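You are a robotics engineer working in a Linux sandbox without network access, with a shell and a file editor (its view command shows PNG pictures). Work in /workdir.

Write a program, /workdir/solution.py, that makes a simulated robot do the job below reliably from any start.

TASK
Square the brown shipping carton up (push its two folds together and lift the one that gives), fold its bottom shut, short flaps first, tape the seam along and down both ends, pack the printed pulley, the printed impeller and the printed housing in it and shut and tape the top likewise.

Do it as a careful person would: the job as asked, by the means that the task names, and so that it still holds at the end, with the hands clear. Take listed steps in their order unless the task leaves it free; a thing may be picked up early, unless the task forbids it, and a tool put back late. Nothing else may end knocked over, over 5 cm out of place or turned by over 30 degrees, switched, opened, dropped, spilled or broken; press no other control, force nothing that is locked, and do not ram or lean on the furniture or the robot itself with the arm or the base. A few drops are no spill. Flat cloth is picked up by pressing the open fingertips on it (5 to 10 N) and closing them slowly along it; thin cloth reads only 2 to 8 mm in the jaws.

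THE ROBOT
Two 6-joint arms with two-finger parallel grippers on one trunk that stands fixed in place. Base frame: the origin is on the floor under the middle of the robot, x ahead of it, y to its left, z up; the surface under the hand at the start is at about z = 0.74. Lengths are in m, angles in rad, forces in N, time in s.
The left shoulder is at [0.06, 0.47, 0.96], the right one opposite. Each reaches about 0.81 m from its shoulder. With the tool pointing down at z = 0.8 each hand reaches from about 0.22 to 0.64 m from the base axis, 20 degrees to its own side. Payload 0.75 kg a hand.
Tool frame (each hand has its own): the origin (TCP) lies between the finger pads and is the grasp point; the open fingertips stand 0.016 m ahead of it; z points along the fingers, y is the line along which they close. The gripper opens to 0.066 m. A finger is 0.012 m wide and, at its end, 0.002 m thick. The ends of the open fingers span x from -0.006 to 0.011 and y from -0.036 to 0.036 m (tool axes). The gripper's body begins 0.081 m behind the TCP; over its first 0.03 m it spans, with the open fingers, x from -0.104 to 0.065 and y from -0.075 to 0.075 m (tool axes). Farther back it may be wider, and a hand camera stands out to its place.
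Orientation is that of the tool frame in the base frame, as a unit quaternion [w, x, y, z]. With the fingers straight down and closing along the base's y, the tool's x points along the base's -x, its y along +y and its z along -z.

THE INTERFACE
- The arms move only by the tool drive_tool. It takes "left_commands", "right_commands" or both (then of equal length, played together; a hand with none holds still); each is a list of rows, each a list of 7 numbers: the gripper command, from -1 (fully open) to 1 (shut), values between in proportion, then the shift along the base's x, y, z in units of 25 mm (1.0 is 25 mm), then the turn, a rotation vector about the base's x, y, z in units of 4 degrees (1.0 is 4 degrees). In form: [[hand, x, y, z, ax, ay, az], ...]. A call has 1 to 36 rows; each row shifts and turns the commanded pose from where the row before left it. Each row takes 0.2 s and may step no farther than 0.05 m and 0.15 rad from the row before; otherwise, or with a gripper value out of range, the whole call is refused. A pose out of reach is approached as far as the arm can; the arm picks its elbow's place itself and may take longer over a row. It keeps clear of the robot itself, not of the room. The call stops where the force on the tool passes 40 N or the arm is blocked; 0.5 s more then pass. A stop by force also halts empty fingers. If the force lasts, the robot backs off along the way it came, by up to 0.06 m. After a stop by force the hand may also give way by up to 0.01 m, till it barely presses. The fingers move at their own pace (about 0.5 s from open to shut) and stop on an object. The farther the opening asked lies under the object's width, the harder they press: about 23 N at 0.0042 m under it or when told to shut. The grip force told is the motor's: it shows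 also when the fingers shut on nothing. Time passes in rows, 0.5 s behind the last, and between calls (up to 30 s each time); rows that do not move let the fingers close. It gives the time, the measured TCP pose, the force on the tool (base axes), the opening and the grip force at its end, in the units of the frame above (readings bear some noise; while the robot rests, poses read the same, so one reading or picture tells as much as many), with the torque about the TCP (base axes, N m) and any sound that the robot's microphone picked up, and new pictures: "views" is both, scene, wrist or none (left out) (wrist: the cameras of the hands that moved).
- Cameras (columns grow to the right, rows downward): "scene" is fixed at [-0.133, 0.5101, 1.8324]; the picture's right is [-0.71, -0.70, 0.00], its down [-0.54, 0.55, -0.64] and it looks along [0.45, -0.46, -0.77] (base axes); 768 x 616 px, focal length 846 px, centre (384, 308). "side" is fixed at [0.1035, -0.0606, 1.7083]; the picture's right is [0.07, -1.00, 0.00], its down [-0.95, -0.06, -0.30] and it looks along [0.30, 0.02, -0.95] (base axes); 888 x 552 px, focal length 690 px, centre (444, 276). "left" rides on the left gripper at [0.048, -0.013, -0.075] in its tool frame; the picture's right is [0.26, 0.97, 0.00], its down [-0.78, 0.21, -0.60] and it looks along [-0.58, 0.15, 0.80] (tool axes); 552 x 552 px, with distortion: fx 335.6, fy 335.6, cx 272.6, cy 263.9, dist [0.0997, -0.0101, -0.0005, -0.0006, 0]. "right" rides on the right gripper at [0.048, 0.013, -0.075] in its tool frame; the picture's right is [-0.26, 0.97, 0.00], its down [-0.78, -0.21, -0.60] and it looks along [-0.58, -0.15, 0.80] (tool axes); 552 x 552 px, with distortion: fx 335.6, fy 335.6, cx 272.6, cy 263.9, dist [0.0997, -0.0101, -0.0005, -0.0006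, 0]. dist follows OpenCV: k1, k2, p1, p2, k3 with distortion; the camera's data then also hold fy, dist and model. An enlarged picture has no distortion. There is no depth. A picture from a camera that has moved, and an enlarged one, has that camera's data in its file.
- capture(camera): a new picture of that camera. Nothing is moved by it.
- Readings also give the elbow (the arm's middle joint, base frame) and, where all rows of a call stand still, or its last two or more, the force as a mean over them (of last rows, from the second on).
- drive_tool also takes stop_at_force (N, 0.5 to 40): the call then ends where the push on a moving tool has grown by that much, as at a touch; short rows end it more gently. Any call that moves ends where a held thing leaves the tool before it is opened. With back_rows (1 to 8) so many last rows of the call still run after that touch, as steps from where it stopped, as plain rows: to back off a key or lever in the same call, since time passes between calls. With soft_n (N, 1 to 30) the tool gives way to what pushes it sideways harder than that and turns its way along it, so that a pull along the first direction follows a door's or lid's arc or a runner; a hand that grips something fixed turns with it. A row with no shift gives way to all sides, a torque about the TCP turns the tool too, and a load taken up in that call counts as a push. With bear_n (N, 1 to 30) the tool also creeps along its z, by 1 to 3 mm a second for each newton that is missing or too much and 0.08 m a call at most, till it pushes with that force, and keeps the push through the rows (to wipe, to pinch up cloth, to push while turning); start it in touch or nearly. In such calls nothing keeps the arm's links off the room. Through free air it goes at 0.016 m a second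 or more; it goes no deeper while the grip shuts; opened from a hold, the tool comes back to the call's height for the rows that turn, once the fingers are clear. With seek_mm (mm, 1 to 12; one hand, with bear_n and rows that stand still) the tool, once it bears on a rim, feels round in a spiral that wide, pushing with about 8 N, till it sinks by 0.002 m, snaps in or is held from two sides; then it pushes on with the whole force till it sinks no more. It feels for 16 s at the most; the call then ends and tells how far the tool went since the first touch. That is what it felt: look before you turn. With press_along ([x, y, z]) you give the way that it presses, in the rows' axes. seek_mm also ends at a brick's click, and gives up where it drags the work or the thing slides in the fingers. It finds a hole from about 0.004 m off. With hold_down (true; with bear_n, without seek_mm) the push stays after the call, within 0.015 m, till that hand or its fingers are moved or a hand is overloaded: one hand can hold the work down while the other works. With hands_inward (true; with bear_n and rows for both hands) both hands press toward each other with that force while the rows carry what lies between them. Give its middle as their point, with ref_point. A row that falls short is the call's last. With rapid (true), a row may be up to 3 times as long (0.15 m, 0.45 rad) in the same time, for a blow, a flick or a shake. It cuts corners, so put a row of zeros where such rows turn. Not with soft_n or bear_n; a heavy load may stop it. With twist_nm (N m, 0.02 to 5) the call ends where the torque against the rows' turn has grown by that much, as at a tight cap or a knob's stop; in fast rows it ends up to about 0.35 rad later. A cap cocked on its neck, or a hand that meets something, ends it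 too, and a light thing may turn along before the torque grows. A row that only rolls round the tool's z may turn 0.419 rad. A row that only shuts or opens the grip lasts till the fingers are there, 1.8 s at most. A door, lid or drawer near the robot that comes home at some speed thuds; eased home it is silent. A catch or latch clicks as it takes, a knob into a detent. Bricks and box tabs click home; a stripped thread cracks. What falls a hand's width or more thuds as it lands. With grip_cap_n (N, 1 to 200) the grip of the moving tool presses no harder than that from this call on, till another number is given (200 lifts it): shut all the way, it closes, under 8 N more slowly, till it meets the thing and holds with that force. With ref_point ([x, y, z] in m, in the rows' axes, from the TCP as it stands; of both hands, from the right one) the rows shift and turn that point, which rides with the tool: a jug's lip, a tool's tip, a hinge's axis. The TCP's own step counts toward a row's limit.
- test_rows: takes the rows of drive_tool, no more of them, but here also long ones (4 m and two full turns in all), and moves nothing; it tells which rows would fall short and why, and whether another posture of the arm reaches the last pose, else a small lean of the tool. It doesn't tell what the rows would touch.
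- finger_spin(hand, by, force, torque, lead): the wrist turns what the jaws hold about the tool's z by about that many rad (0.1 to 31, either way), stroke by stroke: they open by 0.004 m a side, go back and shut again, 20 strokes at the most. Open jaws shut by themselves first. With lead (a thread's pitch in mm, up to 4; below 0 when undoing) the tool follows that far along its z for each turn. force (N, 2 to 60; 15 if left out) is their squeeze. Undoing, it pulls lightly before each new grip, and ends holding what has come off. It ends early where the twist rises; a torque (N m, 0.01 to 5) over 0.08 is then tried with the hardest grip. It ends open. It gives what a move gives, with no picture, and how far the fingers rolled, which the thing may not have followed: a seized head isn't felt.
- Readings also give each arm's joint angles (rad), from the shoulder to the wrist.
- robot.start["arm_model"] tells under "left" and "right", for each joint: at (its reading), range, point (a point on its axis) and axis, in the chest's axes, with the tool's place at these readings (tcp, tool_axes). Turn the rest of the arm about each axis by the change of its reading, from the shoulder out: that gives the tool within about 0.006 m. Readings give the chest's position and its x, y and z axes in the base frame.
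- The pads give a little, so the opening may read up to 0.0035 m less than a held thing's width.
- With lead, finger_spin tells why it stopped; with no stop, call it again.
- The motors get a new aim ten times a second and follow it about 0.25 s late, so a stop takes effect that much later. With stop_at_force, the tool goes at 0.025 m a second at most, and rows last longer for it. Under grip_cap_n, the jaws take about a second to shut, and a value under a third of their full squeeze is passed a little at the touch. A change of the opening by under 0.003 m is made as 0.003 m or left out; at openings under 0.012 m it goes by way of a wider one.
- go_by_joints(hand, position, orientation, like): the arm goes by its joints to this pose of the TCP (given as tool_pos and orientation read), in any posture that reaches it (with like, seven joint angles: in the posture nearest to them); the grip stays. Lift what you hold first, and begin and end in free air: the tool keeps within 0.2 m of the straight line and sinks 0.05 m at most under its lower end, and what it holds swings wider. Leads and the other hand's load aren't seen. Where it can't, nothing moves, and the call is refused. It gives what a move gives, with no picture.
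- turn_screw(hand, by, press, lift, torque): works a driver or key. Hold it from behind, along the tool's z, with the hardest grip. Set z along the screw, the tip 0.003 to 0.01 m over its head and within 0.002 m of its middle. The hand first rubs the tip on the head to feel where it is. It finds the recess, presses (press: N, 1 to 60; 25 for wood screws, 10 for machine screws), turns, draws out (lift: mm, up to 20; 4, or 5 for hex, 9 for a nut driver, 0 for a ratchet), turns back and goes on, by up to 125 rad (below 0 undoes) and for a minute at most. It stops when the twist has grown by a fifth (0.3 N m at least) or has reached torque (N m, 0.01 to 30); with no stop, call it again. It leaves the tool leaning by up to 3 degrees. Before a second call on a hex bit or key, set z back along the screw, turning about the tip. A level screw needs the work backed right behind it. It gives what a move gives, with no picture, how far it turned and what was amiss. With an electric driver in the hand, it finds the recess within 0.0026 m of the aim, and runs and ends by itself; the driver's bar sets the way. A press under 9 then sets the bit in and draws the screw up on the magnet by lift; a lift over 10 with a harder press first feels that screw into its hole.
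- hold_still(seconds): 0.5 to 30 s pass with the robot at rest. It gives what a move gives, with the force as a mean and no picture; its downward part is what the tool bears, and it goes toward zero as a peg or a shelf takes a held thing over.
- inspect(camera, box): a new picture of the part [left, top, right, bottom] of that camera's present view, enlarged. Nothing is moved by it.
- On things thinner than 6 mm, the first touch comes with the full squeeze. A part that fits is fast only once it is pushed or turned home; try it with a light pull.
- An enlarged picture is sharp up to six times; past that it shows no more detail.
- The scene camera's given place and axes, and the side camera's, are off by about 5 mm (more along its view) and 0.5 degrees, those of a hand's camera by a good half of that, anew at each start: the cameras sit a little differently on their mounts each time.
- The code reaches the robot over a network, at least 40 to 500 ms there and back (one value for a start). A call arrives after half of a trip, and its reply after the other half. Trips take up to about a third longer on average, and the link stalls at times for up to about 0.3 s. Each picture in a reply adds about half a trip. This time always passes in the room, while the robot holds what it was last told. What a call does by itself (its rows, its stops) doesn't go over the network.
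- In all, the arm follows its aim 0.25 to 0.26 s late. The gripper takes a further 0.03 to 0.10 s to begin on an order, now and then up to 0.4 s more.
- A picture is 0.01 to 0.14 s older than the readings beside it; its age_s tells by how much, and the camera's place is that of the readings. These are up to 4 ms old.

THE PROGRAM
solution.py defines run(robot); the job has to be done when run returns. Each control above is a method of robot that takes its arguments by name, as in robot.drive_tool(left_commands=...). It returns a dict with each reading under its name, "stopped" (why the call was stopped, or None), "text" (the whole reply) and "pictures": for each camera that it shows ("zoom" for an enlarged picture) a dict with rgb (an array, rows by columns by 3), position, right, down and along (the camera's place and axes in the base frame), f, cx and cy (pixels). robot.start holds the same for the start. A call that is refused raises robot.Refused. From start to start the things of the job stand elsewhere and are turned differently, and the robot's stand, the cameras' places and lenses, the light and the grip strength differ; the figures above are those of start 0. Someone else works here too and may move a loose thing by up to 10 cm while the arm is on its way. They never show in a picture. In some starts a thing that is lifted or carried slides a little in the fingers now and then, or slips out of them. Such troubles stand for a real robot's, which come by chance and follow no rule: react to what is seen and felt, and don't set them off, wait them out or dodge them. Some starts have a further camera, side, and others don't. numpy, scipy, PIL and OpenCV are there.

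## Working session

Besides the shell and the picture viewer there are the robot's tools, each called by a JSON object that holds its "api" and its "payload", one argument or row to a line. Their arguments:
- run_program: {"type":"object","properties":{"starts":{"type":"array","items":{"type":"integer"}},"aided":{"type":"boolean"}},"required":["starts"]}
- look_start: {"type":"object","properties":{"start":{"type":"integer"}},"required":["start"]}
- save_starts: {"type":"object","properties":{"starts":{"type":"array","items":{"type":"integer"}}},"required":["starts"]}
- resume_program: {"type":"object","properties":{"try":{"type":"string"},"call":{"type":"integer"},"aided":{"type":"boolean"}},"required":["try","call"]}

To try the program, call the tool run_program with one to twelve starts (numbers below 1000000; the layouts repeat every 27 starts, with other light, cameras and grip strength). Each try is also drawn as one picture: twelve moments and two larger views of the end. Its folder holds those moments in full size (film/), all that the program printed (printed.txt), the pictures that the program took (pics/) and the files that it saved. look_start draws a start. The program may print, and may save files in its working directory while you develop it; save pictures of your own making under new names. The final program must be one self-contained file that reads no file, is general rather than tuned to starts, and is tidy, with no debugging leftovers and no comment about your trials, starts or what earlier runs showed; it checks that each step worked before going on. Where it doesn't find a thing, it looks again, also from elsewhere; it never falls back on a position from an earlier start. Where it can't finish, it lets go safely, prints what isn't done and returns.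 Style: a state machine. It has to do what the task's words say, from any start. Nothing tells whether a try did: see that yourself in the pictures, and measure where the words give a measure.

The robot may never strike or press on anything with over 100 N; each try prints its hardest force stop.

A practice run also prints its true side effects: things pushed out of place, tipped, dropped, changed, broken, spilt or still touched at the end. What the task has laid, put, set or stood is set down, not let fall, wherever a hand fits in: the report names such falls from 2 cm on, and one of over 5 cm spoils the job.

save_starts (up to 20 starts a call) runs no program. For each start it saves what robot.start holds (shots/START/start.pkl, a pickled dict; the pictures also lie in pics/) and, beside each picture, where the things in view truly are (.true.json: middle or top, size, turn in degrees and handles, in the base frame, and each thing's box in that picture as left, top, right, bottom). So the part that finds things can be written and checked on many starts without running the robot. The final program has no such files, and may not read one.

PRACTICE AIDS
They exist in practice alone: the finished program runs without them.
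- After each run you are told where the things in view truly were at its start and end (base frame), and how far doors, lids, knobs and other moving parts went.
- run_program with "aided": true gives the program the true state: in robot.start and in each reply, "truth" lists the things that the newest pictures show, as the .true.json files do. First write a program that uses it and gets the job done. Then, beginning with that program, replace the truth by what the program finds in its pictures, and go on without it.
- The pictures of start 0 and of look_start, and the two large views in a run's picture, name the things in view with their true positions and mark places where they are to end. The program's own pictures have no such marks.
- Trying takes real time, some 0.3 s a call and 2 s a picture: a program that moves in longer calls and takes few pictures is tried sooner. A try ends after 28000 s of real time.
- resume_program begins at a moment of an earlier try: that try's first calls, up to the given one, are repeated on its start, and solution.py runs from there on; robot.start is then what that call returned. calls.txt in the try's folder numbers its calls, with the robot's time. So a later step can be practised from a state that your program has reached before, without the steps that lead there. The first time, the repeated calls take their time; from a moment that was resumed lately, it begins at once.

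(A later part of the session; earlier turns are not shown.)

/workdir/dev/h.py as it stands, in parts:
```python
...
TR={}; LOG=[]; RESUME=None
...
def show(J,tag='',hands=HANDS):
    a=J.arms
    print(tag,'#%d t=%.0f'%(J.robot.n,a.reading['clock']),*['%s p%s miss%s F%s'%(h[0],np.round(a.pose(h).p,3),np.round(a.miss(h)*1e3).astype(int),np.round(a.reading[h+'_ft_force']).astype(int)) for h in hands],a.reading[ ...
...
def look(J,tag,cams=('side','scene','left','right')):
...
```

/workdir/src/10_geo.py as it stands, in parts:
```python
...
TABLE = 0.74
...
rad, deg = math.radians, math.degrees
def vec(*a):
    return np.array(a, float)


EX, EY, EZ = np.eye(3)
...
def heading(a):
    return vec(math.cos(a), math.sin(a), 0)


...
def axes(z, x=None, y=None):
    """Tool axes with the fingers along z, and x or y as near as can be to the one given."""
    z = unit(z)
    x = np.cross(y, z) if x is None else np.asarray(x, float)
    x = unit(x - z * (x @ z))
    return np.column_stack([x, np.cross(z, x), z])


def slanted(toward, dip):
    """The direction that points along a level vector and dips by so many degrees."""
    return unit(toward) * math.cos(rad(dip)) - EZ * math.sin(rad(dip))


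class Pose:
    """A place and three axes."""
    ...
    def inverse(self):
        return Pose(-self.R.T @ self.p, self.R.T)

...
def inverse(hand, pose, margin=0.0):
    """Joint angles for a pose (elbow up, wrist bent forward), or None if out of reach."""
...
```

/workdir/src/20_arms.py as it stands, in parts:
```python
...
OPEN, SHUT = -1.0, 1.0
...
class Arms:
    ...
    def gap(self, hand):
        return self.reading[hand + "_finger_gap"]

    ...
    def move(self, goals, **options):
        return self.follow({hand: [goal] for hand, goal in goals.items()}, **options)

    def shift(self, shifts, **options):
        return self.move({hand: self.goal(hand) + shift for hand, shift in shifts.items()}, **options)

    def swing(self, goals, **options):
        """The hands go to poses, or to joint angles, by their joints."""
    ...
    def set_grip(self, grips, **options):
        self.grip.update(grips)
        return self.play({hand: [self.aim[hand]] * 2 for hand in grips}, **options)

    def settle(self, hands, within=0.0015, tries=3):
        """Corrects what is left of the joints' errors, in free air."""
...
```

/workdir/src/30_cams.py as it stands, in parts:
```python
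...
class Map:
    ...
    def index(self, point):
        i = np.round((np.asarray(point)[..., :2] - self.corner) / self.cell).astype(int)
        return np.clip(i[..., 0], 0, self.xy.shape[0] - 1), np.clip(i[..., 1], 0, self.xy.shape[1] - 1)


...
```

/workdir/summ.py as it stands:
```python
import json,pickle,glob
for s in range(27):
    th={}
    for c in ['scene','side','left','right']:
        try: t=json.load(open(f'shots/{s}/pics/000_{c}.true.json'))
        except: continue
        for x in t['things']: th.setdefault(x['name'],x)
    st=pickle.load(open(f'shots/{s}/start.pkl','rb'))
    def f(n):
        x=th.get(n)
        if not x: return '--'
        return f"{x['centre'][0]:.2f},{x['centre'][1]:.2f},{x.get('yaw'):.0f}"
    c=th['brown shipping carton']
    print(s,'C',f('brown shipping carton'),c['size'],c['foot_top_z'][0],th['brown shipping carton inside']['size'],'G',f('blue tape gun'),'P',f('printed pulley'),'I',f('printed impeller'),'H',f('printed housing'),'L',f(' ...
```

```bash
cd /workdir && cat src/10_geo.py src/20_arms.py
```

```text
import math

import cv2
import numpy as np
from scipy.optimize import least_squares
from scipy.spatial.transform import Rotation

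# ---------------------------------------------------------------- geometry

TABLE = 0.74
TIP = 0.016  # from the grasp point to the fingertips
HANDS = ("left", "right")
SIDE = {"left": 1.0, "right": -1.0}
rad, deg = math.radians, math.degrees


def vec(*a):
    return np.array(a, float)


EX, EY, EZ = np.eye(3)


def norm(v):
    return float(np.linalg.norm(v))


def unit(v):
    return np.asarray(v, float) / norm(v)


def turn(v):
    """Rotation matrix of a rotation vector."""
    return cv2.Rodrigues(np.asarray(v, float))[0]


def turn_of(R):
    """Rotation vector of a rotation matrix."""
    return Rotation.from_matrix(R).as_rotvec()


def heading(a):
    return vec(math.cos(a), math.sin(a), 0)


def wrap(a, period=2 * math.pi):
    return (a + period / 2) % period - period / 2


def axes(z, x=None, y=None):
    """Tool axes with the fingers along z, and x or y as near as can be to the one given."""
    z = unit(z)
    x = np.cross(y, z) if x is None else np.asarray(x, float)
    x = unit(x - z * (x @ z))
    return np.column_stack([x, np.cross(z, x), z])


def slanted(toward, dip):
    """The direction that points along a level vector and dips by so many degrees."""
    return unit(toward) * math.cos(rad(dip)) - EZ * math.sin(rad(dip))


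class Pose:
    """A place and three axes."""

    def __init__(self, p, R):
        self.p, self.R = np.asarray(p, float), np.asarray(R, float)

    def __matmul__(self, other):
        if isinstance(other, Pose):
            return Pose(self.p + self.R @ other.p, self.R @ other.R)
        return self.p + np.asarray(other, float) @ self.R.T

    def __add__(self, shift):
        return Pose(self.p + shift, self.R)

    def __sub__(self, shift):
        return Pose(self.p - shift, self.R)

    def inverse(self):
        return Pose(-self.R.T @ self.p, self.R.T)

    def about(self, centre, rotvec):
        S = turn(rotvec)
        return Pose(centre + S @ (self.p - centre), S @ self.R)

    def toward(self, other, t):
        return Pose(self.p + t * (other.p - self.p), turn(t * turn_of(other.R @ self.R.T)) @ self.R)

    def apart(self, other):
        return norm(other.p - self.p), norm(turn_of(other.R @ self.R.T))


class Trouble(Exception):
    """A step did not work out."""


# -------------------------------------------------------------- kinematics

SHOULDER = {hand: vec(0.06, 0.47 * SIDE[hand], 0.96) for hand in HANDS}
UPPER_ARM, ELBOW_SET, FOREARM, WRIST = math.hypot(0.3, 0.06), math.atan2(0.06, 0.3), 0.3, 0.2
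JOINT_RANGE = np.array([[-3.05, 3.05], [-1.81, 1.22], [0.035, 3.10], [-3.05, 3.05], [-1.83, 2.19], [-3.05, 3.05]])
FLANGE = np.array([[0, 0, 1.0], [0, 1, 0], [-1, 0, 0]])


def links(hand, q):
    """The tool's pose, the elbow and the wrist at these joint angles."""
    s = -SIDE[hand]
    waist = turn(EZ * s * q[0])
    elbow = SHOULDER[hand] + waist @ turn(EY * (q[1] + ELBOW_SET)) @ EZ * UPPER_ARM
    forearm = waist @ turn(EY * (q[1] + q[2] - math.pi / 2))
    wrist = elbow + forearm @ EX * FOREARM
    tool = forearm @ turn(EX * s * q[3]) @ turn(EY * q[4]) @ turn(EX * s * q[5])
    return Pose(wrist + tool @ EX * WRIST, tool @ FLANGE), elbow, wrist


def forward(hand, q):
    return links(hand, q)[0]


def inverse(hand, pose, margin=0.0):
    """Joint angles for a pose (elbow up, wrist bent forward), or None if out of reach."""
    s = -SIDE[hand]
    d = pose.p - pose.R[:, 2] * WRIST - SHOULDER[hand]
    span, out = norm(d), math.hypot(d[0], d[1])
    c = (UPPER_ARM ** 2 + span ** 2 - FOREARM ** 2) / (2 * UPPER_ARM * span)
    if abs(c) > 1:
        return None
    waist, lean = math.atan2(d[1], d[0]), math.atan2(out, d[2]) - math.acos(c)
    dip = math.atan2(UPPER_ARM * math.cos(lean) - d[2], out - UPPER_ARM * math.sin(lean))
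    M = (turn(EZ * waist) @ turn(EY * dip)).T @ pose.R @ FLANGE.T
    q = vec(s * waist, lean - ELBOW_SET, dip - lean + ELBOW_SET + math.pi / 2, s * math.atan2(M[1, 0], -M[2, 0]),
            math.acos(np.clip(M[0, 0], -1, 1)), s * math.atan2(M[0, 1], M[0, 2]))
    inside = (q > JOINT_RANGE[:, 0] + margin).all() and (q < JOINT_RANGE[:, 1] - margin).all()
    return q if inside and q[4] > margin else None


# -------------------------------------------------------------------- arms

OPEN, SHUT = -1.0, 1.0
ROW_SHIFT, ROW_TURN, ROWS = 0.045, 0.14, 36
DRAG = np.radians([0.2, 0.65, 0.6, 0.2, 0.25, 0.3])  # how far friction keeps each joint behind its command
STIFFNESS = vec(70, 280, 260, 22, 65, 13)  # of the joints, N m a rad
SAG = 9.0  # the arm hangs under its command as if this force pulled at the wrist


def opening(width):
    """The gripper command for this gap between the fingers."""
    return 1 - 2 * min(width / 0.066, 1)


def torques(hand, q, push):
    """The joint torques that hold the arm up and make the fingertips push with this force."""
    def work(q):
        tool, _, wrist = links(hand, q)
        return (tool @ (EZ * TIP)) @ (push + EZ) + SAG * wrist[2]

    here = work(q)
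    return vec(*((work(q + step) - here) / 1e-5 for step in np.eye(6) * 1e-5))


class Arms:
    """Moves the hands to true poses: the joints' zero errors, their give and their friction are made up for."""

    def __init__(self, robot):
        self.robot, self.reading = robot, robot.start
        self.zero = {hand: np.zeros(6) for hand in HANDS}
        self.grip = {hand: OPEN if self.gap(hand) > 0.06 else SHUT for hand in HANDS}
        self.sent, self.aim, self.lead, self.trim, self.push, self.anchored = {}, {}, {}, {}, {}, {}
        for hand in HANDS:
            self.restart(hand)

    def restart(self, hand):
        """The robot's command has fallen back to about where the hand is."""
        self.sent[hand], self.aim[hand], self.anchored[hand] = self.told_pose(hand), self.joints(hand), False
        self.lead[hand], self.trim[hand], self.push[hand] = np.zeros(6), np.zeros(6), np.zeros(3)

    def command(self, hand):
        """The pose to ask for, so that the joints get to their aim and the hand pushes as it should."""
        q = self.aim[hand]
        give = torques(hand, q, self.push[hand]) / STIFFNESS
        return forward(hand, q - self.zero[hand] + self.lead[hand] + self.trim[hand] + give)

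    def anchor(self, hand, q):
        """Goes to these joint angles by an absolute command, so that later steps count from a known pose."""
        self.restart(hand)
        self.aim[hand] = q
        pose = self.command(hand)
        x, y, z, w = Rotation.from_matrix(pose.R).as_quat().tolist()
        self.reading = self.robot.go_by_joints(hand=hand, position=pose.p.tolist(), orientation=[w, x, y, z],
                                               like=np.insert(q - self.zero[hand], 2, 0).tolist())
        self.sent[hand], self.anchored[hand] = pose, True
        if self.reading["stopped"]:
            self.restart(hand)

    def set_zero(self, hand, zero):
        self.aim[hand] = self.aim[hand] + zero - self.zero[hand]
        self.zero[hand] = zero

    def told_pose(self, hand):
        w, x, y, z = self.reading[hand + "_orientation"]
        return Pose(self.reading[hand + "_tool_pos"], Rotation.from_quat([x, y, z, w]).as_matrix())

    def told_joints(self, hand):
        return np.delete(np.array(self.reading[hand + "_joint angles"], float), 2)

    def joints(self, hand):
        return self.told_joints(hand) + self.zero[hand]

    def pose(self, hand):
        return forward(hand, self.joints(hand))

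    def goal(self, hand):
        return forward(hand, self.aim[hand])

    def miss(self, hand):
        """How far the hand stands from its goal."""
        return self.pose(hand).p - self.goal(hand).p

    def gap(self, hand):
        return self.reading[hand + "_finger_gap"]

    @staticmethod
    def solve(hand, pose):
        q = inverse(hand, pose)
        if q is None:
            raise Trouble("the %s hand cannot reach %s" % (hand, np.round(pose.p, 3)))
        return q

    def play(self, tracks, push=None, rest=0, **options):
        """Plays lists of joint angles, one a row, while the pushes change to those given. False after a stop."""
        moving = max(len(track) for track in tracks.values())
        ramps = {hand: np.linspace(self.push[hand], (push or {}).get(hand, self.push[hand]), moving + 1)[1:]
                 for hand in tracks}
        for first in range(0, moving + rest, ROWS):
            commands = {}
            for hand, track in tracks.items():
                rows = commands[hand + "_commands"] = []
                for i in range(first, min(moving + rest, first + ROWS)):
                    q = track[min(i, len(track) - 1)]
                    self.lead[hand] = np.clip(self.lead[hand] + 4 * (q - self.aim[hand]), -DRAG, DRAG)
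                    self.trim[hand] = self.trim[hand] * math.exp(-norm(q - self.aim[hand]) / 0.7)
                    self.aim[hand], self.push[hand] = q, ramps[hand][min(i, moving - 1)]
                    was, now = self.sent[hand], self.command(hand)
                    shift, angle = was.apart(now)
                    self.sent[hand] = now = was.toward(now, 1 / max(1, shift / 0.0495, angle / 0.149))
                    rows.append([self.grip[hand], *((now.p - was.p) / 0.025).tolist(),
                                 *(turn_of(now.R @ was.R.T) / rad(4)).tolist()])
            self.reading = self.robot.drive_tool(**commands, **options)
            if self.reading["stopped"]:
                for hand in tracks:
                    self.restart(hand)
                return False
        return True

    def follow(self, paths, step=ROW_SHIFT, twist=ROW_TURN, **options):
        """The hands pass through their lists of poses together, on straight lines."""
        last = {hand: self.goal(hand) for hand in paths}
        tracks = {hand: [] for hand in paths}
        for i in range(max(len(path) for path in paths.values())):
            goals = {hand: path[min(i, len(path) - 1)] for hand, path in paths.items()}
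            spans = [last[hand].apart(goals[hand]) for hand in paths]
            count = max(1, *(math.ceil(max(shift / step, angle / twist)) for shift, angle in spans))
            for hand in paths:
                tracks[hand] += [self.solve(hand, last[hand].toward(goals[hand], (k + 1) / count)) for k in range(count)]
            last = goals
        return self.play(tracks, **options)

    def move(self, goals, **options):
        return self.follow({hand: [goal] for hand, goal in goals.items()}, **options)

    def shift(self, shifts, **options):
        return self.move({hand: self.goal(hand) + shift for hand, shift in shifts.items()}, **options)

    def swing(self, goals, **options):
        """The hands go to poses, or to joint angles, by their joints."""
        tracks = {}
        for hand, goal in goals.items():
            start, end = self.aim[hand], self.solve(hand, goal) if isinstance(goal, Pose) else goal
            ts = np.linspace(0, 1, 21)
            poses = [forward(hand, start + t * (end - start)) for t in ts]
            spans = [a.apart(b) for a, b in zip(poses, poses[1:])]
            least = np.abs(end - start).max() / 20 / 0.2 + 1e-6
            cost = np.cumsum([0] + [max(shift / ROW_SHIFT, angle / ROW_TURN, least) for shift, angle in spans])
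            marks = np.linspace(0, cost[-1], math.ceil(cost[-1]) + 1)[1:]
            tracks[hand] = [start + t * (end - start) for t in np.interp(marks, cost, ts)]
        return self.play(tracks, **options)

    def press(self, push, rows=4, **options):
        """The hands keep their aims and change how they push."""
        return self.play({hand: [self.aim[hand]] * rows for hand in push}, push=push, **options)

    def set_grip(self, grips, **options):
        self.grip.update(grips)
        return self.play({hand: [self.aim[hand]] * 2 for hand in grips}, **options)

    def settle(self, hands, within=0.0015, tries=3):
        """Corrects what is left of the joints' errors, in free air."""
        for _ in range(tries):
            off = [hand for hand in hands if norm(self.miss(hand)) > within]
            if not off:
                break
            for hand in off:
                error = self.aim[hand] - self.joints(hand)
                error[np.abs(error) < rad(0.1)] = 0
                self.trim[hand] = self.trim[hand] + error
                self.lead[hand] = np.where(error * self.lead[hand] < 0, 0.5 * DRAG * np.sign(error), self.lead[hand])
            self.play({hand: [self.aim[hand]] for hand in off})
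```

```bash
cd /workdir && cat src/30_cams.py src/40_carton.py dev/h.py dev/e10.py dev/mk.sh dev/p.sh
```

```text
# ----------------------------------------------------------------- cameras


class View:
    """One picture with its camera's lens and true pose."""

    def __init__(self, name, picture, arms):
        self.name, self.rgb = name, np.ascontiguousarray(picture["rgb"])
        self.focal = vec(picture["f"], picture.get("fy") or picture["f"])
        self.centre = vec(picture["cx"], picture["cy"]) - 0.5
        self.dist = np.zeros(5) if picture.get("dist") is None else np.asarray(picture["dist"], float)
        R = np.column_stack([picture[key] for key in ("right", "down", "along")])
        self.pose = self.told = Pose(picture["position"], Rotation.from_matrix(R).as_matrix())
        self.joints = {hand: arms.told_joints(hand) for hand in HANDS}
        if name in HANDS:
            self.mount = arms.told_pose(name).inverse() @ self.told

    def correct(self, zero, errors):
        """Puts the camera where it truly is, given the joints' zero errors and the mounts' errors."""
        error = errors.get(self.name, np.zeros(6))
        base = self.told
        if self.name in HANDS:
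            base = forward(self.name, self.joints[self.name] + zero[self.name]) @ self.mount
        self.pose = base @ Pose(error[:3], turn(error[3:]))

    def bend(self, x, y):
        k1, k2, p1, p2, k3 = self.dist
        r = np.minimum(x * x + y * y, 3.0)
        gain = 1 + r * (k1 + r * (k2 + r * k3))
        return x * gain + 2 * p1 * x * y + p2 * (r + 2 * x * x), y * gain + p1 * (r + 2 * y * y) + 2 * p2 * x * y

    def pixel(self, points):
        """Where points show; those behind the camera land far outside."""
        d = (np.asarray(points, float) - self.pose.p) @ self.pose.R
        depth = np.maximum(d[..., 2], 1e-3)
        px = np.stack(self.bend(d[..., 0] / depth, d[..., 1] / depth), -1) * self.focal + self.centre
        return np.where(d[..., 2:] > 0.01, np.clip(px, -1e4, 1e4), -1e4)

    def ray(self, pixels):
        seen = (np.asarray(pixels, float) - self.centre) / self.focal
        n = seen.copy()
        for _ in range(8 if self.dist.any() else 0):
            n += seen - np.stack(self.bend(n[..., 0], n[..., 1]), -1)
        return np.concatenate([n, np.ones(n.shape[:-1] + (1,))], -1) @ self.pose.R.T

    def at_height(self, pixels, z):
        d = self.ray(pixels)
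        return self.pose.p + d * (z - self.pose.p[2]) / np.minimum(d[..., 2:], -1e-3)

    def sample(self, image, points, blend=cv2.INTER_LINEAR):
        """The image's values at a grid of points; zero outside the picture."""
        px = self.pixel(points).astype(np.float32)
        return cv2.remap(image, px[..., 0], px[..., 1], blend)

    def green(self):
        r, g, b = cv2.split(cv2.GaussianBlur(self.rgb, (0, 0), 0.8).astype(np.float32))
        return (g > 1.1 * r + 3) & (g > 0.93 * b) & (g > 45)


class Map:
    """A grid over the table, rows along x and columns along y."""

    def __init__(self, cell, xs=(0.12, 0.84), ys=(-0.8, 0.7)):
        self.cell, self.corner = cell, vec(xs[0], ys[0])
        self.xy = np.stack(np.meshgrid(np.arange(*xs, cell), np.arange(*ys, cell), indexing="ij"), -1)

    def at(self, z):
        return np.concatenate([self.xy, np.full(self.xy.shape[:2] + (1,), z)], -1)

    def index(self, point):
        i = np.round((np.asarray(point)[..., :2] - self.corner) / self.cell).astype(int)
        return np.clip(i[..., 0], 0, self.xy.shape[0] - 1), np.clip(i[..., 1], 0, self.xy.shape[1] - 1)


def box_kernel(n):
    return np.ones((n, n), np.uint8)


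class Calibration:
    """Finds the joints' zero errors and the cameras' true mounts by matching the table's grain between pictures."""

    GRID = Map(0.00125)
    PATCH = 22

    def __init__(self, views):
        self.views = views
        self.names = sorted({view.name for view in views})
        spread = [[0.02, 0.01, 0.01, 0.05, 0.04, 0.05]] * 2
        spread += [[0.003] * 3 + [0.005] * 3 if name in HANDS else [0.006] * 3 + [0.009] * 3 for name in self.names]
        self.spread = np.concatenate(spread)
        self.values = np.zeros(len(self.spread))
        self.apply(self.values)

    def apply(self, values):
        parts = values.reshape(-1, 6)
        self.zero, self.errors = dict(zip(HANDS, parts)), dict(zip(self.names, parts[2:]))
        for view in self.views:
            view.correct(self.zero, self.errors)

    def grain(self, view):
        """The table's grain as seen from straight above, and where it is seen."""
        points = self.GRID.at(TABLE)
        green = cv2.morphologyEx(view.green().astype(np.uint8), cv2.MORPH_CLOSE, box_kernel(5))
        seen = view.sample(cv2.erode(green, box_kernel(5)), points, cv2.INTER_NEAREST).astype(np.float32)
        seen *= np.linalg.norm(points - view.pose.p, axis=-1) * 0.45 < view.pose.p[2] - TABLE
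        light = view.sample(np.log(cv2.GaussianBlur(view.rgb.sum(-1).astype(np.float32), (0, 0), 0.7) + 20), points)
        fine, coarse = (cv2.GaussianBlur(light * seen, (0, 0), s) / (cv2.GaussianBlur(seen, (0, 0), s) + 1e-3)
                        for s in (0.9, 3.5))
        return np.clip((fine - coarse) * seen, -0.1, 0.1), cv2.blur(seen, (2 * self.PATCH + 1,) * 2)

    def match(self, a, b, reach, stride):
        """Points of the map a and where their grain lies on the map b."""
        (grain_a, cover_a), (grain_b, cover_b) = a, b
        w, pairs = self.PATCH, []
        wide = cv2.copyMakeBorder(grain_b, reach, reach, reach, reach, cv2.BORDER_CONSTANT)
        usable = (cover_a > 0.85) & (cover_b > (0.4 if reach > 20 else 0.8))
        for i, j in np.argwhere(usable[w:-w:stride, w:-w:stride]) * stride + w:
            score = cv2.matchTemplate(wide[i - w:i + w + 2 * reach + 1, j - w:j + w + 2 * reach + 1],
                                      grain_a[i - w:i + w + 1, j - w:j + w + 1], cv2.TM_CCORR)
            m, n = np.unravel_index(score.argmax(), score.shape)
            if not (0 < m < 2 * reach and 0 < n < 2 * reach):
                continue
            found = wide[i - w + m:i + w + m + 1, j - w + n:j + w + n + 1]
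            if score[m, n] > 0.35 * norm(found) * norm(grain_a[i - w:i + w + 1, j - w:j + w + 1]):
                peak = [0.5 * (s[0] - s[2]) / (s[0] - 2 * s[1] + s[2] - 1e-12)
                        for s in (score[m - 1:m + 2, n], score[m, n - 1:n + 2])]
                pairs.append([self.GRID.xy[i, j], self.GRID.xy[i, j] + (vec(m, n) - reach + peak) * self.GRID.cell])
        if len(pairs) < 8:
            return None
        pairs = np.array(pairs)
        _, agree = cv2.estimateAffine2D(pairs[:, 0] * 1000, pairs[:, 1] * 1000, ransacReprojThreshold=4)
        pairs = pairs[agree[:, 0] > 0]
        if len(pairs) < 8 or agree.mean() < 0.25:
            return None
        pairs = pairs[::math.ceil(len(pairs) / 24)]
        return np.concatenate([pairs, np.full((len(pairs), 2, 1), TABLE)], -1)

    def refine(self, reach, stride):
        """One round of matching and fitting. Gives the matched pictures of each camera and the error left."""
        maps = [self.grain(view) for view in self.views]
        ties = []
        for i, a in enumerate(self.views):
            for j, b in enumerate(self.views[:i]):
                pairs = self.match(maps[i], maps[j], reach, stride)
                if pairs is not None:
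                    ties.append((i, a.pixel(pairs[:, 0]), j, b.pixel(pairs[:, 1])))
        if not ties:
            return {}, math.inf
        owner = np.concatenate([np.full(len(tie[1]), tie[k]) for k in (0, 2) for tie in ties])
        pixels = np.concatenate([tie[k] for k in (1, 3) for tie in ties])
        rays = {i: self.views[i].ray(pixels[owner == i]) @ self.views[i].pose.R for i in set(owner)}

        def misfit(values):
            self.apply(values)
            points = np.zeros((len(owner), 2))
            for i, ray in rays.items():
                camera = self.views[i].pose
                d = ray @ camera.R.T
                points[owner == i] = camera.p[:2] + d[:, :2] * (TABLE - camera.p[2]) / d[:, 2:]
            first, second = np.split(points, 2)
            return np.concatenate([(first - second).ravel() / 0.001, values / self.spread])

        fit = least_squares(misfit, self.values, x_scale=self.spread, loss="soft_l1", max_nfev=15)
        self.values = fit.x
        self.apply(self.values)
        matched = {name: sum(self.views[i].name == name for i in rays) for name in self.names}
        return matched, float(np.median(np.abs(fit.fun[:-len(self.values)]))) * 0.001

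    def run(self):
        for reach, stride in ((48, 24), (24, 24), (8, 22), (4, 22)):
            matched, error = self.refine(reach, stride)
        return all(matched.get(hand, 0) >= 4 for hand in HANDS) and error < 0.001


SURVEY = np.radians([[41, 24, 62, -2, 92, -92], [89, 10, 106, -68, 92, -74], [71, -7, 130, -97, 44, -64],
                     [41, 28, 63, 1, 86, 107], [-24, -27, 144, 74, 58, 94], [-44, -44, 155, 68, 78, 24]])
PARK = np.radians([0, -40, 120, 0, 85, 0])


# ------------------------------------------------------------------ carton

LONG, WIDE, FLAP, CARD = 0.22, 0.15, 0.075, 0.0035
WALLS = ("front", "left", "back", "right")
SHORT_WALLS, LONG_WALLS = ("left", "right"), ("front", "back")
CREASE = {"front": 0.0513, "back": 0.0513, "left": 0.0475, "right": 0.0475}  # from a wall's middle to its flaps
TOP, BOTTOM = 1, -1


class Carton:
    """The carton's pose and shape. Its x runs to the left wall, y to the back wall and z to the top flaps.

    The angle between the front and the left wall is its square; a flap's angle is 0 in line with its wall and
    90 when shut. Both are in degrees.
    """

    def __init__(self, pose, square=90.0, flaps=None):
        self.pose, self.square = pose, square
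        self.flaps = dict(flaps or {(wall, end): 0.0 for wall in WALLS for end in (TOP, BOTTOM)})

    def copy(self):
        return Carton(self.pose, self.square, self.flaps)

    def wall(self, name):
        """A wall's middle, its level direction and its outward normal in the carton's axes, and its length."""
        slant = vec(-math.cos(rad(self.square)), math.sin(rad(self.square)), 0)
        sign = 1 if name in ("front", "left") else -1
        if name in LONG_WALLS:
            middle, along, length = -sign * slant * WIDE / 2, sign * EX, LONG
        else:
            middle, along, length = sign * EX * LONG / 2, sign * slant, WIDE
        out = vec(along[1], -along[0], 0)
        return middle + out * CARD / 2, along, out, length

    def hinge(self, name, end):
        """The middle of a flap's crease, its wall's outward normal and the way the unfolded flap points."""
        middle, _, out, _ = self.wall(name)
        return self.pose @ (middle + EZ * end * CREASE[name]), self.pose.R @ out, self.pose.R[:, 2] * end

    def panels(self):
        """The corners of the walls and flaps."""
        quads = {}
        for name in WALLS:
            middle, along, out, length = self.wall(name)
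            side, rise = along * (length + CARD) / 2, EZ * CREASE[name]
            quads[name] = [middle - side - rise, middle + side - rise, middle + side + rise, middle - side + rise]
            for end in (TOP, BOTTOM):
                angle, root, side = rad(self.flaps[name, end]), middle + rise * end, along * (length / 2 - 0.003)
                reach = (EZ * end * math.cos(angle) - out * math.sin(angle)) * FLAP
                quads[name, end] = [root - side, root + side, root + side + reach, root - side + reach]
        return {key: self.pose @ np.array(quad) for key, quad in quads.items()}




# ---- dev harness
import pickle,time,os,base64,zlib,traceback
np.set_printoptions(precision=4,suppress=True,linewidth=190)
TR={}; LOG=[]; RESUME=None
class Proxy:
    def __init__(s,robot,n=0): s._r=robot; s.n=n; s.start=robot.start; s.Refused=robot.Refused; s.arms=None
    def __getattr__(s,k):
        f=getattr(s._r,k)
        def g(**a):
            s.n+=1; r=f(**a)
            if r.get('truth'):
                for t in r['truth']: t['call']=s.n; TR[t['name'].replace('brown shipping ','')]=t
            if k=='drive_tool' and s.arms is not None:
                LOG.append(dict(n=s.n,opt={x:y for x,y in a.items() if 'commands' not in x},sent={h:(s.arms.sent[h].p,s.arms.sent[h].R) for h in HANDS},aim=dict(s.arms.aim),zero=dict(s.arms.zero),r={x:y for x,y in r.items() if x not in('pictures','truth')}))
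            return r
        return g
def freeze(o):
    if isinstance(o,Proxy): return {'__cls__':'Proxy'}
    if isinstance(o,dict): return {k:freeze(v) for k,v in o.items() if k not in('pictures','truth')}
    if isinstance(o,(list,tuple)): return type(o)(freeze(v) for v in o)
    if type(o).__name__=='View': return None
    if type(o).__name__ in globals() and hasattr(o,'__dict__'): return {'__cls__':type(o).__name__,**freeze(o.__dict__)}
    return o
def thaw(o,robot):
    if isinstance(o,dict):
        if o.get('__cls__')=='Proxy': return robot
        if '__cls__' in o:
            c=globals()[o['__cls__']]; x=c.__new__(c); x.__dict__.update({k:thaw(v,robot) for k,v in o.items() if k!='__cls__'}); return x
        return {k:thaw(v,robot) for k,v in o.items()}
    if isinstance(o,(list,tuple)): return type(o)(thaw(v,robot) for v in o)
    return o
def ck(J,name): pickle.dump((J.robot.n,name,freeze(J)),open('ck_%03d_%s.pkl'%(J.robot.n,name),'wb'))
def tr(J,tag='',cam='side',quiet=False):
    r=J.robot.capture(camera=cam); c=TR.get('carton')
    if not quiet: print(tag,'#%d'%J.robot.n,'| C',c and (c['centre'],c['yaw'],c['tilt']),' '.join(sorted(''.join(w[0] for w in k.split()[1:3])+'=%g'%v['now'] for k,v in TR.items() if 'now' in v and v['call']==J.robot.n and abs(v['now'])>.4 and 'back wall' not in k)))
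    return r
def show(J,tag='',hands=HANDS):
    a=J.arms
    print(tag,'#%d t=%.0f'%(J.robot.n,a.reading['clock']),*['%s p%s miss%s F%s'%(h[0],np.round(a.pose(h).p,3),np.round(a.miss(h)*1e3).astype(int),np.round(a.reading[h+'_ft_force']).astype(int)) for h in hands],a.reading['stopped'] or '')
class Bag: pass
def run_steps(robot,steps):
    robot=Proxy(robot); names=[s.__name__ for s in steps]; i=0
    if RESUME:
        robot.n,name,J=pickle.loads(zlib.decompress(base64.b64decode(RESUME))); J=thaw(J,robot); A=Arms(robot); A.__dict__.update(J.arms.__dict__); J.arms=A; i=names.index(name)+1
    else:
        J=Bag(); J.robot=robot; J.arms=Arms(robot)
    robot.arms=J.arms
    try:
        for s in steps[i:]:
            s(J); ck(J,s.__name__)
    except Exception: traceback.print_exc(file=__import__('sys').stdout)
    pickle.dump(LOG,open('log.pkl','wb'))
def calibrate(J):
    arms=J.arms; views=[]
    for k in range(6):
        arms.swing({'left':SURVEY[(k+3)%6],'right':SURVEY[k]},rest=1,views='wrist')
        views+=[View(h,arms.reading['pictures'][h],arms) for h in HANDS]
    arms.swing({h:PARK for h in HANDS})
    views+=[View(c,J.robot.capture(camera=c)['pictures'][c],arms) for c in('scene','side')]
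    cal=Calibration(views); print('cal',cal.run(),np.degrees(cal.zero['left']).round(2),np.degrees(cal.zero['right']).round(2)); J.errors=cal.errors
    for h in HANDS: arms.set_zero(h,cal.zero[h])
def truth_carton(since,old=None):
    C=old.copy() if old else Carton(Pose(np.zeros(3),np.eye(3))); C.pose=Pose(np.zeros(3),np.eye(3)); pts={}
    for k,t in TR.items():
        w=k.split()
        if w[0]!='carton' or t['call']<since or 'centre' not in t: continue
        if len(w)==1: pts['front']=t['centre']
        elif w[2]=='wall': pts[w[1]]=t['centre']; C.square=180-t['now'] if w[1]=='back' else t['now']
        else: key=(w[1],TOP if w[2]=='top' else BOTTOM); pts[key]=t['centre']; C.flaps[key]=t['now']
    Q=C.panels(); a=np.array([Q[k].mean(0) for k in pts]); b=np.array([pts[k] for k in pts])
    if len(a)<3 or np.linalg.svd(a-a.mean(0))[1][1]<.01: return None
    R=Rotation.align_vectors(b-b.mean(0),a-a.mean(0))[0].as_matrix(); C.pose=Pose(b.mean(0)-R@a.mean(0),R); C.res=np.abs(C.pose@a-b).max()
    return C
def cs(C):
    return 'C%s x%s z%s sq=%.0f bot(f,l,b,r)=%s top=%s'%(C.pose.p.round(3),C.pose.R[:,0].round(2),C.pose.R[:,2].round(2),C.square,[round(C.flaps[w,BOTTOM]) for w in WALLS],[round(C.flaps[w,TOP]) for w in WALLS])
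def tr(J,tag='',cams=('side',),quiet=False):
    n=J.robot.n+1
    for cam in cams: J.robot.capture(camera=cam)
    C=truth_carton(n,getattr(J,'C',None))
    if C is None: J.robot.capture(camera='scene'); C=truth_carton(n,getattr(J,'C',None))
    if C: J.C=C
    if not quiet: print(tag,'#%d'%J.robot.n,cs(C)+(' RES %.3f'%C.res if C.res>.002 else '') if C else 'not seen')
    return J.C
LOOKAT={h:Pose(vec(.34,.30*SIDE[h],1.03),axes(slanted(-SIDE[h]*EY,80),x=-EZ)) for h in HANDS}
def park(J,hands=HANDS):
    A=J.arms; A.swing({h:LOOKAT[h] for h in hands})
    for h in hands:
        if not A.anchored[h]: A.anchor(h,A.solve(h,LOOKAT[h]))
def look(J,tag,cams=('side','scene','left','right')):
    park(J); n=J.robot.n+1; V=[]
    for c in cams:
        v=View(c,J.robot.capture(camera=c)['pictures'][c],J.arms); v.correct(J.arms.zero,J.errors); V.append({k:(x.__dict__ if isinstance(x,Pose) else x) for k,x in v.__dict__.items()})
    C=truth_carton(n,getattr(J,'C',None)); assert C,'not seen'
    J.C=C; print(tag,'#%d'%J.robot.n,cs(C))
    pickle.dump((tag,V,freeze(C),dict(TR),freeze({h:J.arms.pose(h) for h in HANDS})),open('look_%03d.pkl'%J.robot.n,'wb'))
    return C
def flat(J):
    c=J.C.panels()['front'].mean(0); return vec(*c[:2],TABLE),unit(J.C.pose.R[:,0]*vec(1,1,0))
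def tipat(R,p,corner=vec(0,0,0)): return Pose(p-R@(corner+EZ*TIP),R)
NONE={h:np.zeros(3) for h in HANDS}
def clear(J):
    A=J.arms; look(J,'start')
    for name,to in(('printed pulley',vec(.31,.42,0)),):
        p=vec(*TR[name]['centre'][:2],TABLE+.022); R=axes(slanted(unit((p-SHOULDER['left'])*vec(1,1,0)),75),x=-EZ); P=Pose(p,R)
        A.swing({'left':P+EZ*.08}); A.move({'left':P+EZ*.035}); A.settle(['left']); A.move({'left':P},step=.015); show(J,'at',['left'])
        A.set_grip({'left':SHUT}); print('gap',A.gap('left')); A.shift({'left':EZ*.1}); Q=Pose(to+EZ*p[2],axes(slanted(EX,75),x=-EZ))
        A.swing({'left':Q+EZ*.1}); A.move({'left':Q+EZ*.002},step=.025); A.set_grip({'left':OPEN}); A.shift({'left':EZ*.1})
    pass
def drag(J):
    A=J.arms; c,a=flat(J)
    R=axes(slanted(vec(.5,1,0),75),y=vec(1,-.5,0))
    p=c-a*.07+EZ*.009
    A.swing({'right':tipat(R,p+EZ*.04)}); A.move({'right':tipat(R,p)},step=.01); A.press({'right':-EZ*10})
    A.move({'right':tipat(R,vec(.385,-.035,p[2]))},step=.015); A.press(NONE)
    A.shift({'right':vec(0,0,.06)},step=.02); pass
def stage1(J):
    A=J.arms; look(J,'flat'); c,a=flat(J)
    def at(th,d=0,z=0):
        dr=np.interp(th,[15,85],[53,40])
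        RL=axes(slanted(-a,48),x=-EX); RR=axes(slanted(a,dr),x=-EZ)
        l=c+a*(.1135+d)+EZ*(.0013+z)
        r=c-a*(.11+.153*math.cos(rad(th))+d)+EZ*(.0018+.153*math.sin(rad(th))+z)
        return {'left':tipat(RL,l),'right':tipat(RR,r,vec(-.006,0,0))}
    def sq(f,th): 
        return {'left':-a*f-EZ*4,'right':a*f-EZ*(f*.15*math.sin(rad(th))/(.22+.15*math.cos(rad(th))) if th else 6)}
    A.grip.update(left=SHUT,right=OPEN)
    A.swing(at(2,.01,.08)); A.move(at(2,.01,.012),step=.025); A.settle(HANDS)
    A.move(at(2,.01),step=.004); A.move(at(2),step=.004,push={'left':-EZ*3,'right':-EZ*3}); A.press(sq(16,0)); show(J,'16N')
    A.move(at(14),step=.006,push=sq(16,14)); show(J,'14'); assert tr(J).square>8
    A.follow({h:[at(t)[h] for t in np.arange(18,31,4)] for h in HANDS},push=sq(9,30))
    A.follow({h:[at(t)[h] for t in np.arange(35,86,5)] for h in HANDS},push=sq(6,85)); show(J,'85'); tr(J)
    A.press({'right':a*3-EZ*7,'left':EZ*0}); show(J,'hold')
    R=axes(slanted(-a,62),x=-EX); corner=A.pose('right')@vec(-.006,0,TIP); th0=deg(math.acos(np.clip(((c-corner)@a-.11)/.153,-1,1))); print('th0',th0)
    def top(th,up=0): return tipat(R,c+a*(.05-.15*math.cos(rad(th)))+EZ*(.008+.15*math.sin(rad(th))+up))
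    L=A.goal('left'); A.follow({'left':[L+a*.04+EZ*.02,Pose(L.p+a*.05+EZ*.18,R),top(th0,.02)]}); tr(J,'left over')
    A.move({'left':top(th0)},step=.006); A.press({'left':-EZ*7}); show(J,'on top')
    A.press({'right':EZ*0}); A.shift({'right':-a*.04+EZ*.02},step=.015); tr(J,'right away')
    A.follow({'left':[top(t) for t in np.arange(th0,120,4)]},push={'left':-EZ*4}); show(J,'120'); tr(J)
    A.follow({'left':[top(t) for t in np.arange(120,141,4)]},push={'left':-EZ*2}); show(J,'140'); tr(J)
    A.press({'left':EZ*0})
    A.follow({'left':[top(t,.003) for t in np.arange(131,89,-4)]}); show(J,'90'); tr(J)
    A.shift({'left':EZ*.05},step=.015); assert look(J,'free').square>70
def stand(J):
    A=J.arms; C=J.C; a=unit(C.pose.R[:,0]*vec(1,1,0)); m=C.pose.p+EZ*.005
    def at(F,d,dip=0): return {h:F@tipat(axes(slanted(-SIDE[h]*EY,dip),x=-EZ),SIDE[h]*EY*(.1135+d)) for h in HANDS}
    F=Pose(m,np.column_stack([np.cross(a,EZ),a,EZ]))
    A.swing(at(F+EZ*.1,.03,10)); A.move(at(F,.02,10)); A.move(at(F,0,10),step=.008); A.press({h:-SIDE[h]*a*9 for h in HANDS}); show(J,'clamped'); tr(J)
    G=Pose(vec(.385,0,TABLE+.175),np.eye(3)); H=Pose(G.p,turn(EY*math.pi/2))
    A.move(at(F+EZ*.05,0,5),step=.02); A.move(at(G,0),step=.02,push={h:-SIDE[h]*EY*9 for h in HANDS}); A.move(at(H,0),twist=.1); show(J,'rolled'); tr(J)
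    H=Pose(vec(.385,0,TABLE+.1265),H.R); A.move(at(H,0),step=.012); show(J,'down'); A.press(NONE); A.move(at(H,.03),step=.015); A.move(at(H+EZ*.12,.05)); assert look(J,'stands').pose.R[2,2]<-.9
def short(J):
    A=J.arms; C=J.C; A.grip.update(left=SHUT,right=SHUT)
    def at(ph,r=.03,gap=0):
        out={}
        for h,w in zip(HANDS,sorted(SHORT_WALLS,key=lambda w:-C.hinge(w,BOTTOM)[0][1])):
            p,o,u=C.hinge(w,BOTTOM); o=unit(o*vec(1,1,0)); d=EZ*math.cos(rad(ph))-o*math.sin(rad(ph)); n=o*math.cos(rad(ph))+EZ*math.sin(rad(ph))
            R=axes(slanted(-o,np.interp(ph,[60,130],[50,62])),x=-EZ); out[h]=tipat(R,p+d*r+n*(CARD/2+gap),vec(-.006*np.sign(R[:,0]@n),0,0))
        return out
    A.swing(at(0,.06,.05)); A.move(at(0,.035,.012)); A.settle(HANDS); last=0
    for ph in(45,90,115,135,150):
        ts=np.arange(last,ph+1,5); A.follow({h:[at(t)[h] for t in ts] for h in HANDS}); show(J,str(ph)); tr(J); last=ph
        if J.C.pose.R[2,2]>-.95 or A.reading['stopped']: break
    A.follow({h:[at(t,gap=.002)[h] for t in np.arange(ph,59,-10)] for h in HANDS}); A.move(at(45,.05,.06)); look(J,'free')
def run(robot): run_steps(robot,[calibrate,clear,drag,stage1,stand,short])
#!/bin/bash
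# usage: dev/mk.sh [-r checkpoint.pkl] files...
cd /workdir; R=""
if [ "$1" = "-r" ]; then R=$2; shift 2; fi
cat "$@" > solution.py
if [ -n "$R" ]; then python - "$R" >> solution.py <<'P'
import sys,zlib,base64
print("\nRESUME=%r"%base64.b64encode(zlib.compress(open(sys.argv[1],'rb').read())).decode())
P
fi
python -m py_compile solution.py
#!/bin/bash
# print the newest run's output compactly
d=$(ls -d /workdir/runs/* | tail -1); [ -n "$3" ] && d=$(ls -d /workdir/runs/$3*); echo $d $(date +%H:%M) $(cd $d; ls ck_* 2>/dev/null)
sed 's/np.float64//g; s/ top=\[0, 0, 0, 0\]//; s/bot(f,l,b,r)=\[0, 0, 0, 0\]//; s/(f,l,b,r)//; s/  */ /g; s/\[ /[/g; s/ \]/]/g; s/0\././g' $d/printed.txt | sed -n "${1:-1},${2:-60}p"
```

View /workdir/start0/pics/000_side.png

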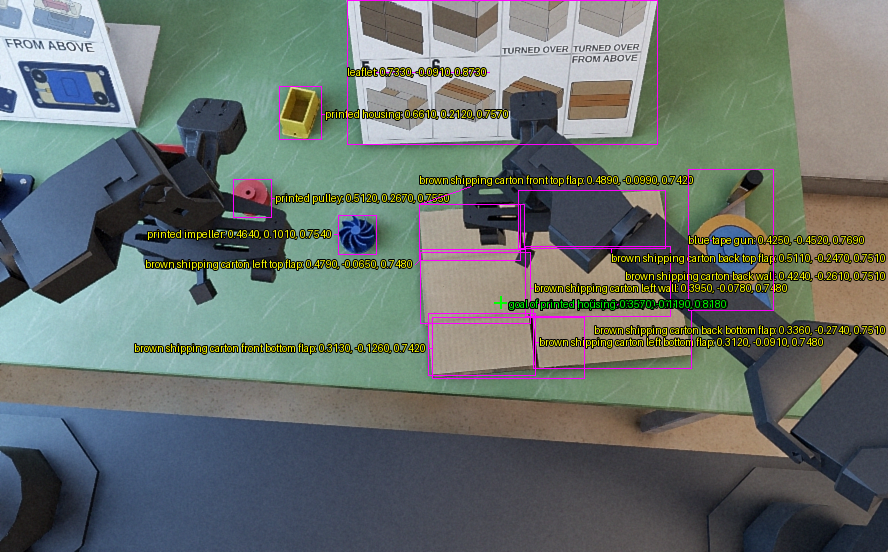

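```bash
cd /workdir && python summ.py | head -32; ls runs/024_start15 runs/024_start15/film; nproc; free -g
```

```text
0 C 0.40,-0.11,-81 [0.22, 0.101, 0.004] 0.74 [0.208, 0.138] G 0.42,-0.45,11 P 0.51,0.27,-21 I 0.46,0.10,-113 H 0.66,0.21,-10 L 0.73,-0.09,-84 4 []
1 C 0.42,-0.04,-90 [0.22, 0.101, 0.004] 0.74 [0.208, 0.138] G -- P 0.41,0.14,-135 I 0.44,0.26,36 H 0.33,0.20,-102 L -- 4 []
2 C 0.37,-0.08,-113 [0.22, 0.101, 0.004] 0.74 [0.208, 0.138] G -- P 0.50,0.22,21 I 0.38,0.14,-66 H 0.48,0.12,53 L 0.71,-0.09,-90 4 ['red scrap tray']
3 C 0.39,-0.10,-77 [0.22, 0.101, 0.004] 0.74 [0.208, 0.138] G -- P 0.50,0.07,65 I 0.56,0.17,-107 H 0.36,0.10,-172 L 0.69,-0.12,-87 4 ['red scrap tray']
4 C 0.38,-0.11,-118 [0.22, 0.101, 0.004] 0.74 [0.208, 0.138] G -- P 0.31,0.22,-98 I 0.63,0.12,-161 H 0.31,0.15,-171 L -- 4 []
5 C 0.33,-0.10,-92 [0.22, 0.101, 0.004] 0.74 [0.208, 0.138] G 0.42,-0.47,23 P 0.59,0.17,69 I 0.38,0.11,49 H 0.50,0.11,-180 L 0.73,-0.14,-88 4 ['red scrap tray']
6 C 0.34,-0.20,-88 [0.22, 0.101, 0.004] 0.74 [0.208, 0.138] G -- P 0.32,0.02,-24 I 0.50,0.06,159 H 0.61,-0.13,-112 L -- 4 []
7 C 0.38,-0.18,-110 [0.22, 0.101, 0.004] 0.74 [0.208, 0.138] G 0.44,-0.51,19 P 0.32,0.05,-162 I 0.42,0.14,61 H 0.42,0.04,117 L 0.68,-0.14,-77 4 ['red scrap tray']
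8 C 0.37,-0.19,-77 [0.22, 0.101, 0.004] 0.74 [0.208, 0.138] G 0.54,-0.58,-3 P 0.35,0.06,49 I 0.44,0.00,-7 H 0.49,0.11,-153 L 0.73,-0.19,-82 4 ['red scrap tray']
9 C 0.35,-0.10,-66 [0.22, 0.101, 0.004] 0.74 [0.208, 0.138] G 0.41,-0.47,25 P 0.34,0.16,134 I 0.44,0.13,-96 H 0.55,0.18,20 L 0.72,-0.13,-87 4 ['red scrap tray']
10 C 0.38,-0.08,-96 [0.22, 0.101, 0.004] 0.74 [0.208, 0.138] G -- P 0.31,0.11,-43 I 0.44,0.11,-164 H 0.55,0.18,124 L -- 4 []
11 C 0.39,-0.10,-48 [0.22, 0.101, 0.004] 0.74 [0.208, 0.138] G -- P 0.46,0.10,55 I 0.31,0.12,-144 H 0.29,0.23,65 L -- 4 ['red scrap tray']
12 C 0.40,-0.17,-85 [0.22, 0.101, 0.004] 0.74 [0.208, 0.138] G -- P 0.44,0.03,-165 I 0.44,0.19,86 H 0.59,0.06,142 L -- 4 []
13 C 0.39,-0.14,-79 [0.22, 0.101, 0.004] 0.74 [0.208, 0.138] G -- P 0.50,0.10,-47 I 0.49,0.22,96 H 0.35,0.11,162 L -- 4 []
14 C 0.48,-0.05,-77 [0.22, 0.101, 0.004] 0.74 [0.208, 0.138] G -- P 0.40,0.20,-81 I 0.33,0.08,-96 H 0.55,0.27,-172 L -- 4 ['red scrap tray']
15 C 0.37,-0.10,-90 [0.22, 0.101, 0.004] 0.74 [0.208, 0.138] G -- P 0.28,0.12,-2 I 0.58,0.12,124 H 0.43,0.26,-140 L -- 4 []
16 C 0.45,-0.12,-88 [0.22, 0.101, 0.004] 0.74 [0.208, 0.138] G 0.44,-0.50,9 P 0.39,0.04,150 I 0.52,0.15,-56 H 0.36,0.19,173 L 0.75,-0.15,-95 4 []
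17 C 0.50,-0.12,-100 [0.22, 0.101, 0.004] 0.74 [0.208, 0.138] G -- P 0.46,0.13,14 I 0.48,0.29,-114 H 0.59,0.14,-130 L -- 4 []
18 C 0.36,-0.17,-64 [0.22, 0.101, 0.004] 0.74 [0.208, 0.138] G 0.41,-0.50,15 P 0.40,0.03,175 I 0.29,0.11,67 H 0.53,-0.02,-76 L 0.71,-0.20,-93 4 []
19 C 0.44,-0.06,-84 [0.22, 0.101, 0.004] 0.74 [0.208, 0.138] G 0.42,-0.38,4 P 0.31,0.22,-48 I 0.62,0.19,60 H 0.39,0.13,-154 L 0.74,-0.19,-92 4 ['red scrap tray']
20 C 0.41,-0.17,-103 [0.22, 0.101, 0.004] 0.74 [0.208, 0.138] G 0.46,-0.54,8 P 0.44,0.02,73 I 0.34,0.14,-154 H 0.47,0.14,75 L 0.68,-0.20,-90 4 ['red scrap tray']
21 C 0.42,0.03,-102 [0.22, 0.101, 0.004] 0.74 [0.208, 0.138] G -- P 0.32,0.31,172 I 0.44,0.22,177 H 0.41,0.31,13 L -- 4 ['red scrap tray']
22 C 0.29,-0.22,-85 [0.22, 0.101, 0.004] 0.74 [0.208, 0.138] G 0.47,-0.56,-4 P 0.47,-0.03,100 I 0.29,0.08,166 H 0.52,-0.12,168 L -- 4 []
23 C 0.46,-0.16,-72 [0.22, 0.101, 0.004] 0.74 [0.208, 0.138] G 0.44,-0.53,11 P 0.40,0.02,-102 I 0.37,0.13,78 H 0.49,0.06,175 L 0.71,-0.12,-79 4 []
24 C 0.42,-0.14,-69 [0.22, 0.101, 0.004] 0.74 [0.208, 0.138] G -- P 0.63,-0.07,80 I 0.48,0.18,-154 H 0.35,0.07,36 L -- 4 []
25 C 0.37,-0.18,-91 [0.22, 0.101, 0.004] 0.74 [0.208, 0.138] G 0.46,-0.56,7 P 0.49,0.01,18 I 0.33,0.02,16 H 0.33,0.17,35 L 0.71,-0.14,-103 4 ['red scrap tray']
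26 C 0.42,-0.16,-90 [0.22, 0.101, 0.004] 0.74 [0.208, 0.138] G -- P 0.51,0.10,5 I 0.33,0.01,-113 H 0.42,0.16,8 L -- 4 []
runs/024_start15:
calls.txt
film
film.png
log.pkl
look_039.pkl
pics
printed.txt
solution.py

runs/024_start15/film:
00_69s.png
01_69s.png
02_76s.png
03_76s.png
04_77s.png
05_77s.png
06_82s.png
07_82s.png
08_87s.png
09_87s.png
10_91s.png
11_91s.png
2
               total        used        free      shared  buff/cache   available
Mem:               3           0           3           0           0           3
Swap:              0           0           0
```

```bash
cd /workdir && python - <<'P'
s=open('dev/e10.py').read()
a=s.index('def clear'); b=s.index('def drag')
s=s[:a]+'''def grasps(hand,p,yaw=None):
    out=[]
    for dip in(90,80,70,60,50):
        for t in(np.radians(np.arange(0,360,15)) if yaw is None else(yaw,yaw+math.pi)):
            for sg in(1,-1):
                if dip<80 and sg<0: continue
                R=axes(slanted(heading(t),dip),y=sg*np.cross(EZ,heading(t))); P=Pose(p,R)
                if dip<80 and R[2,0]>0: R=axes(slanted(heading(t),dip),y=-sg*np.cross(EZ,heading(t))); P=Pose(p,R)
                q=inverse(hand,P,.1)
                if q is not None and inverse(hand,P+EZ*.08,.05) is not None: out.append(((90-dip)*.03+abs(q[5])*.3+abs(q[3])*.3,P))
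    return [P for _,P in sorted(out,key=lambda x:x[0])]
def clear(J):
    A=J.arms; look(J,'start')
    for name,to in(('printed pulley',vec(.31,.42,0)),('printed housing',vec(.33,.52,0))):
        p=vec(*TR[name]['centre'][:2],TABLE+.022); P=grasps('left',p,rad(TR[name]['yaw']) if 'housing' in name else None)[0]
        A.swing({'left':P+EZ*.08}); A.move({'left':P+EZ*.035}); A.settle(['left']); A.move({'left':P},step=.015); show(J,'at',['left'])
        A.set_grip({'left':SHUT}); print('gap',A.gap('left')); A.shift({'left':EZ*.1}); Q=Pose(to+EZ*p[2],axes(slanted(EX,deg(math.asin(-P.R[2,2]))),y=P.R[:,1]*0+EY))
        A.swing({'left':Q+EZ*.1}); A.move({'left':Q+EZ*.002},step=.025); A.set_grip({'left':OPEN}); A.shift({'left':EZ*.1})
'''+s[b:]
open('dev/e10.py','w').write(s)
P
dev/mk.sh -r runs/016_start15/ck_009_calibrate.pkl src/*.py dev/h.py dev/e10.py
```

```text
(no output)
```

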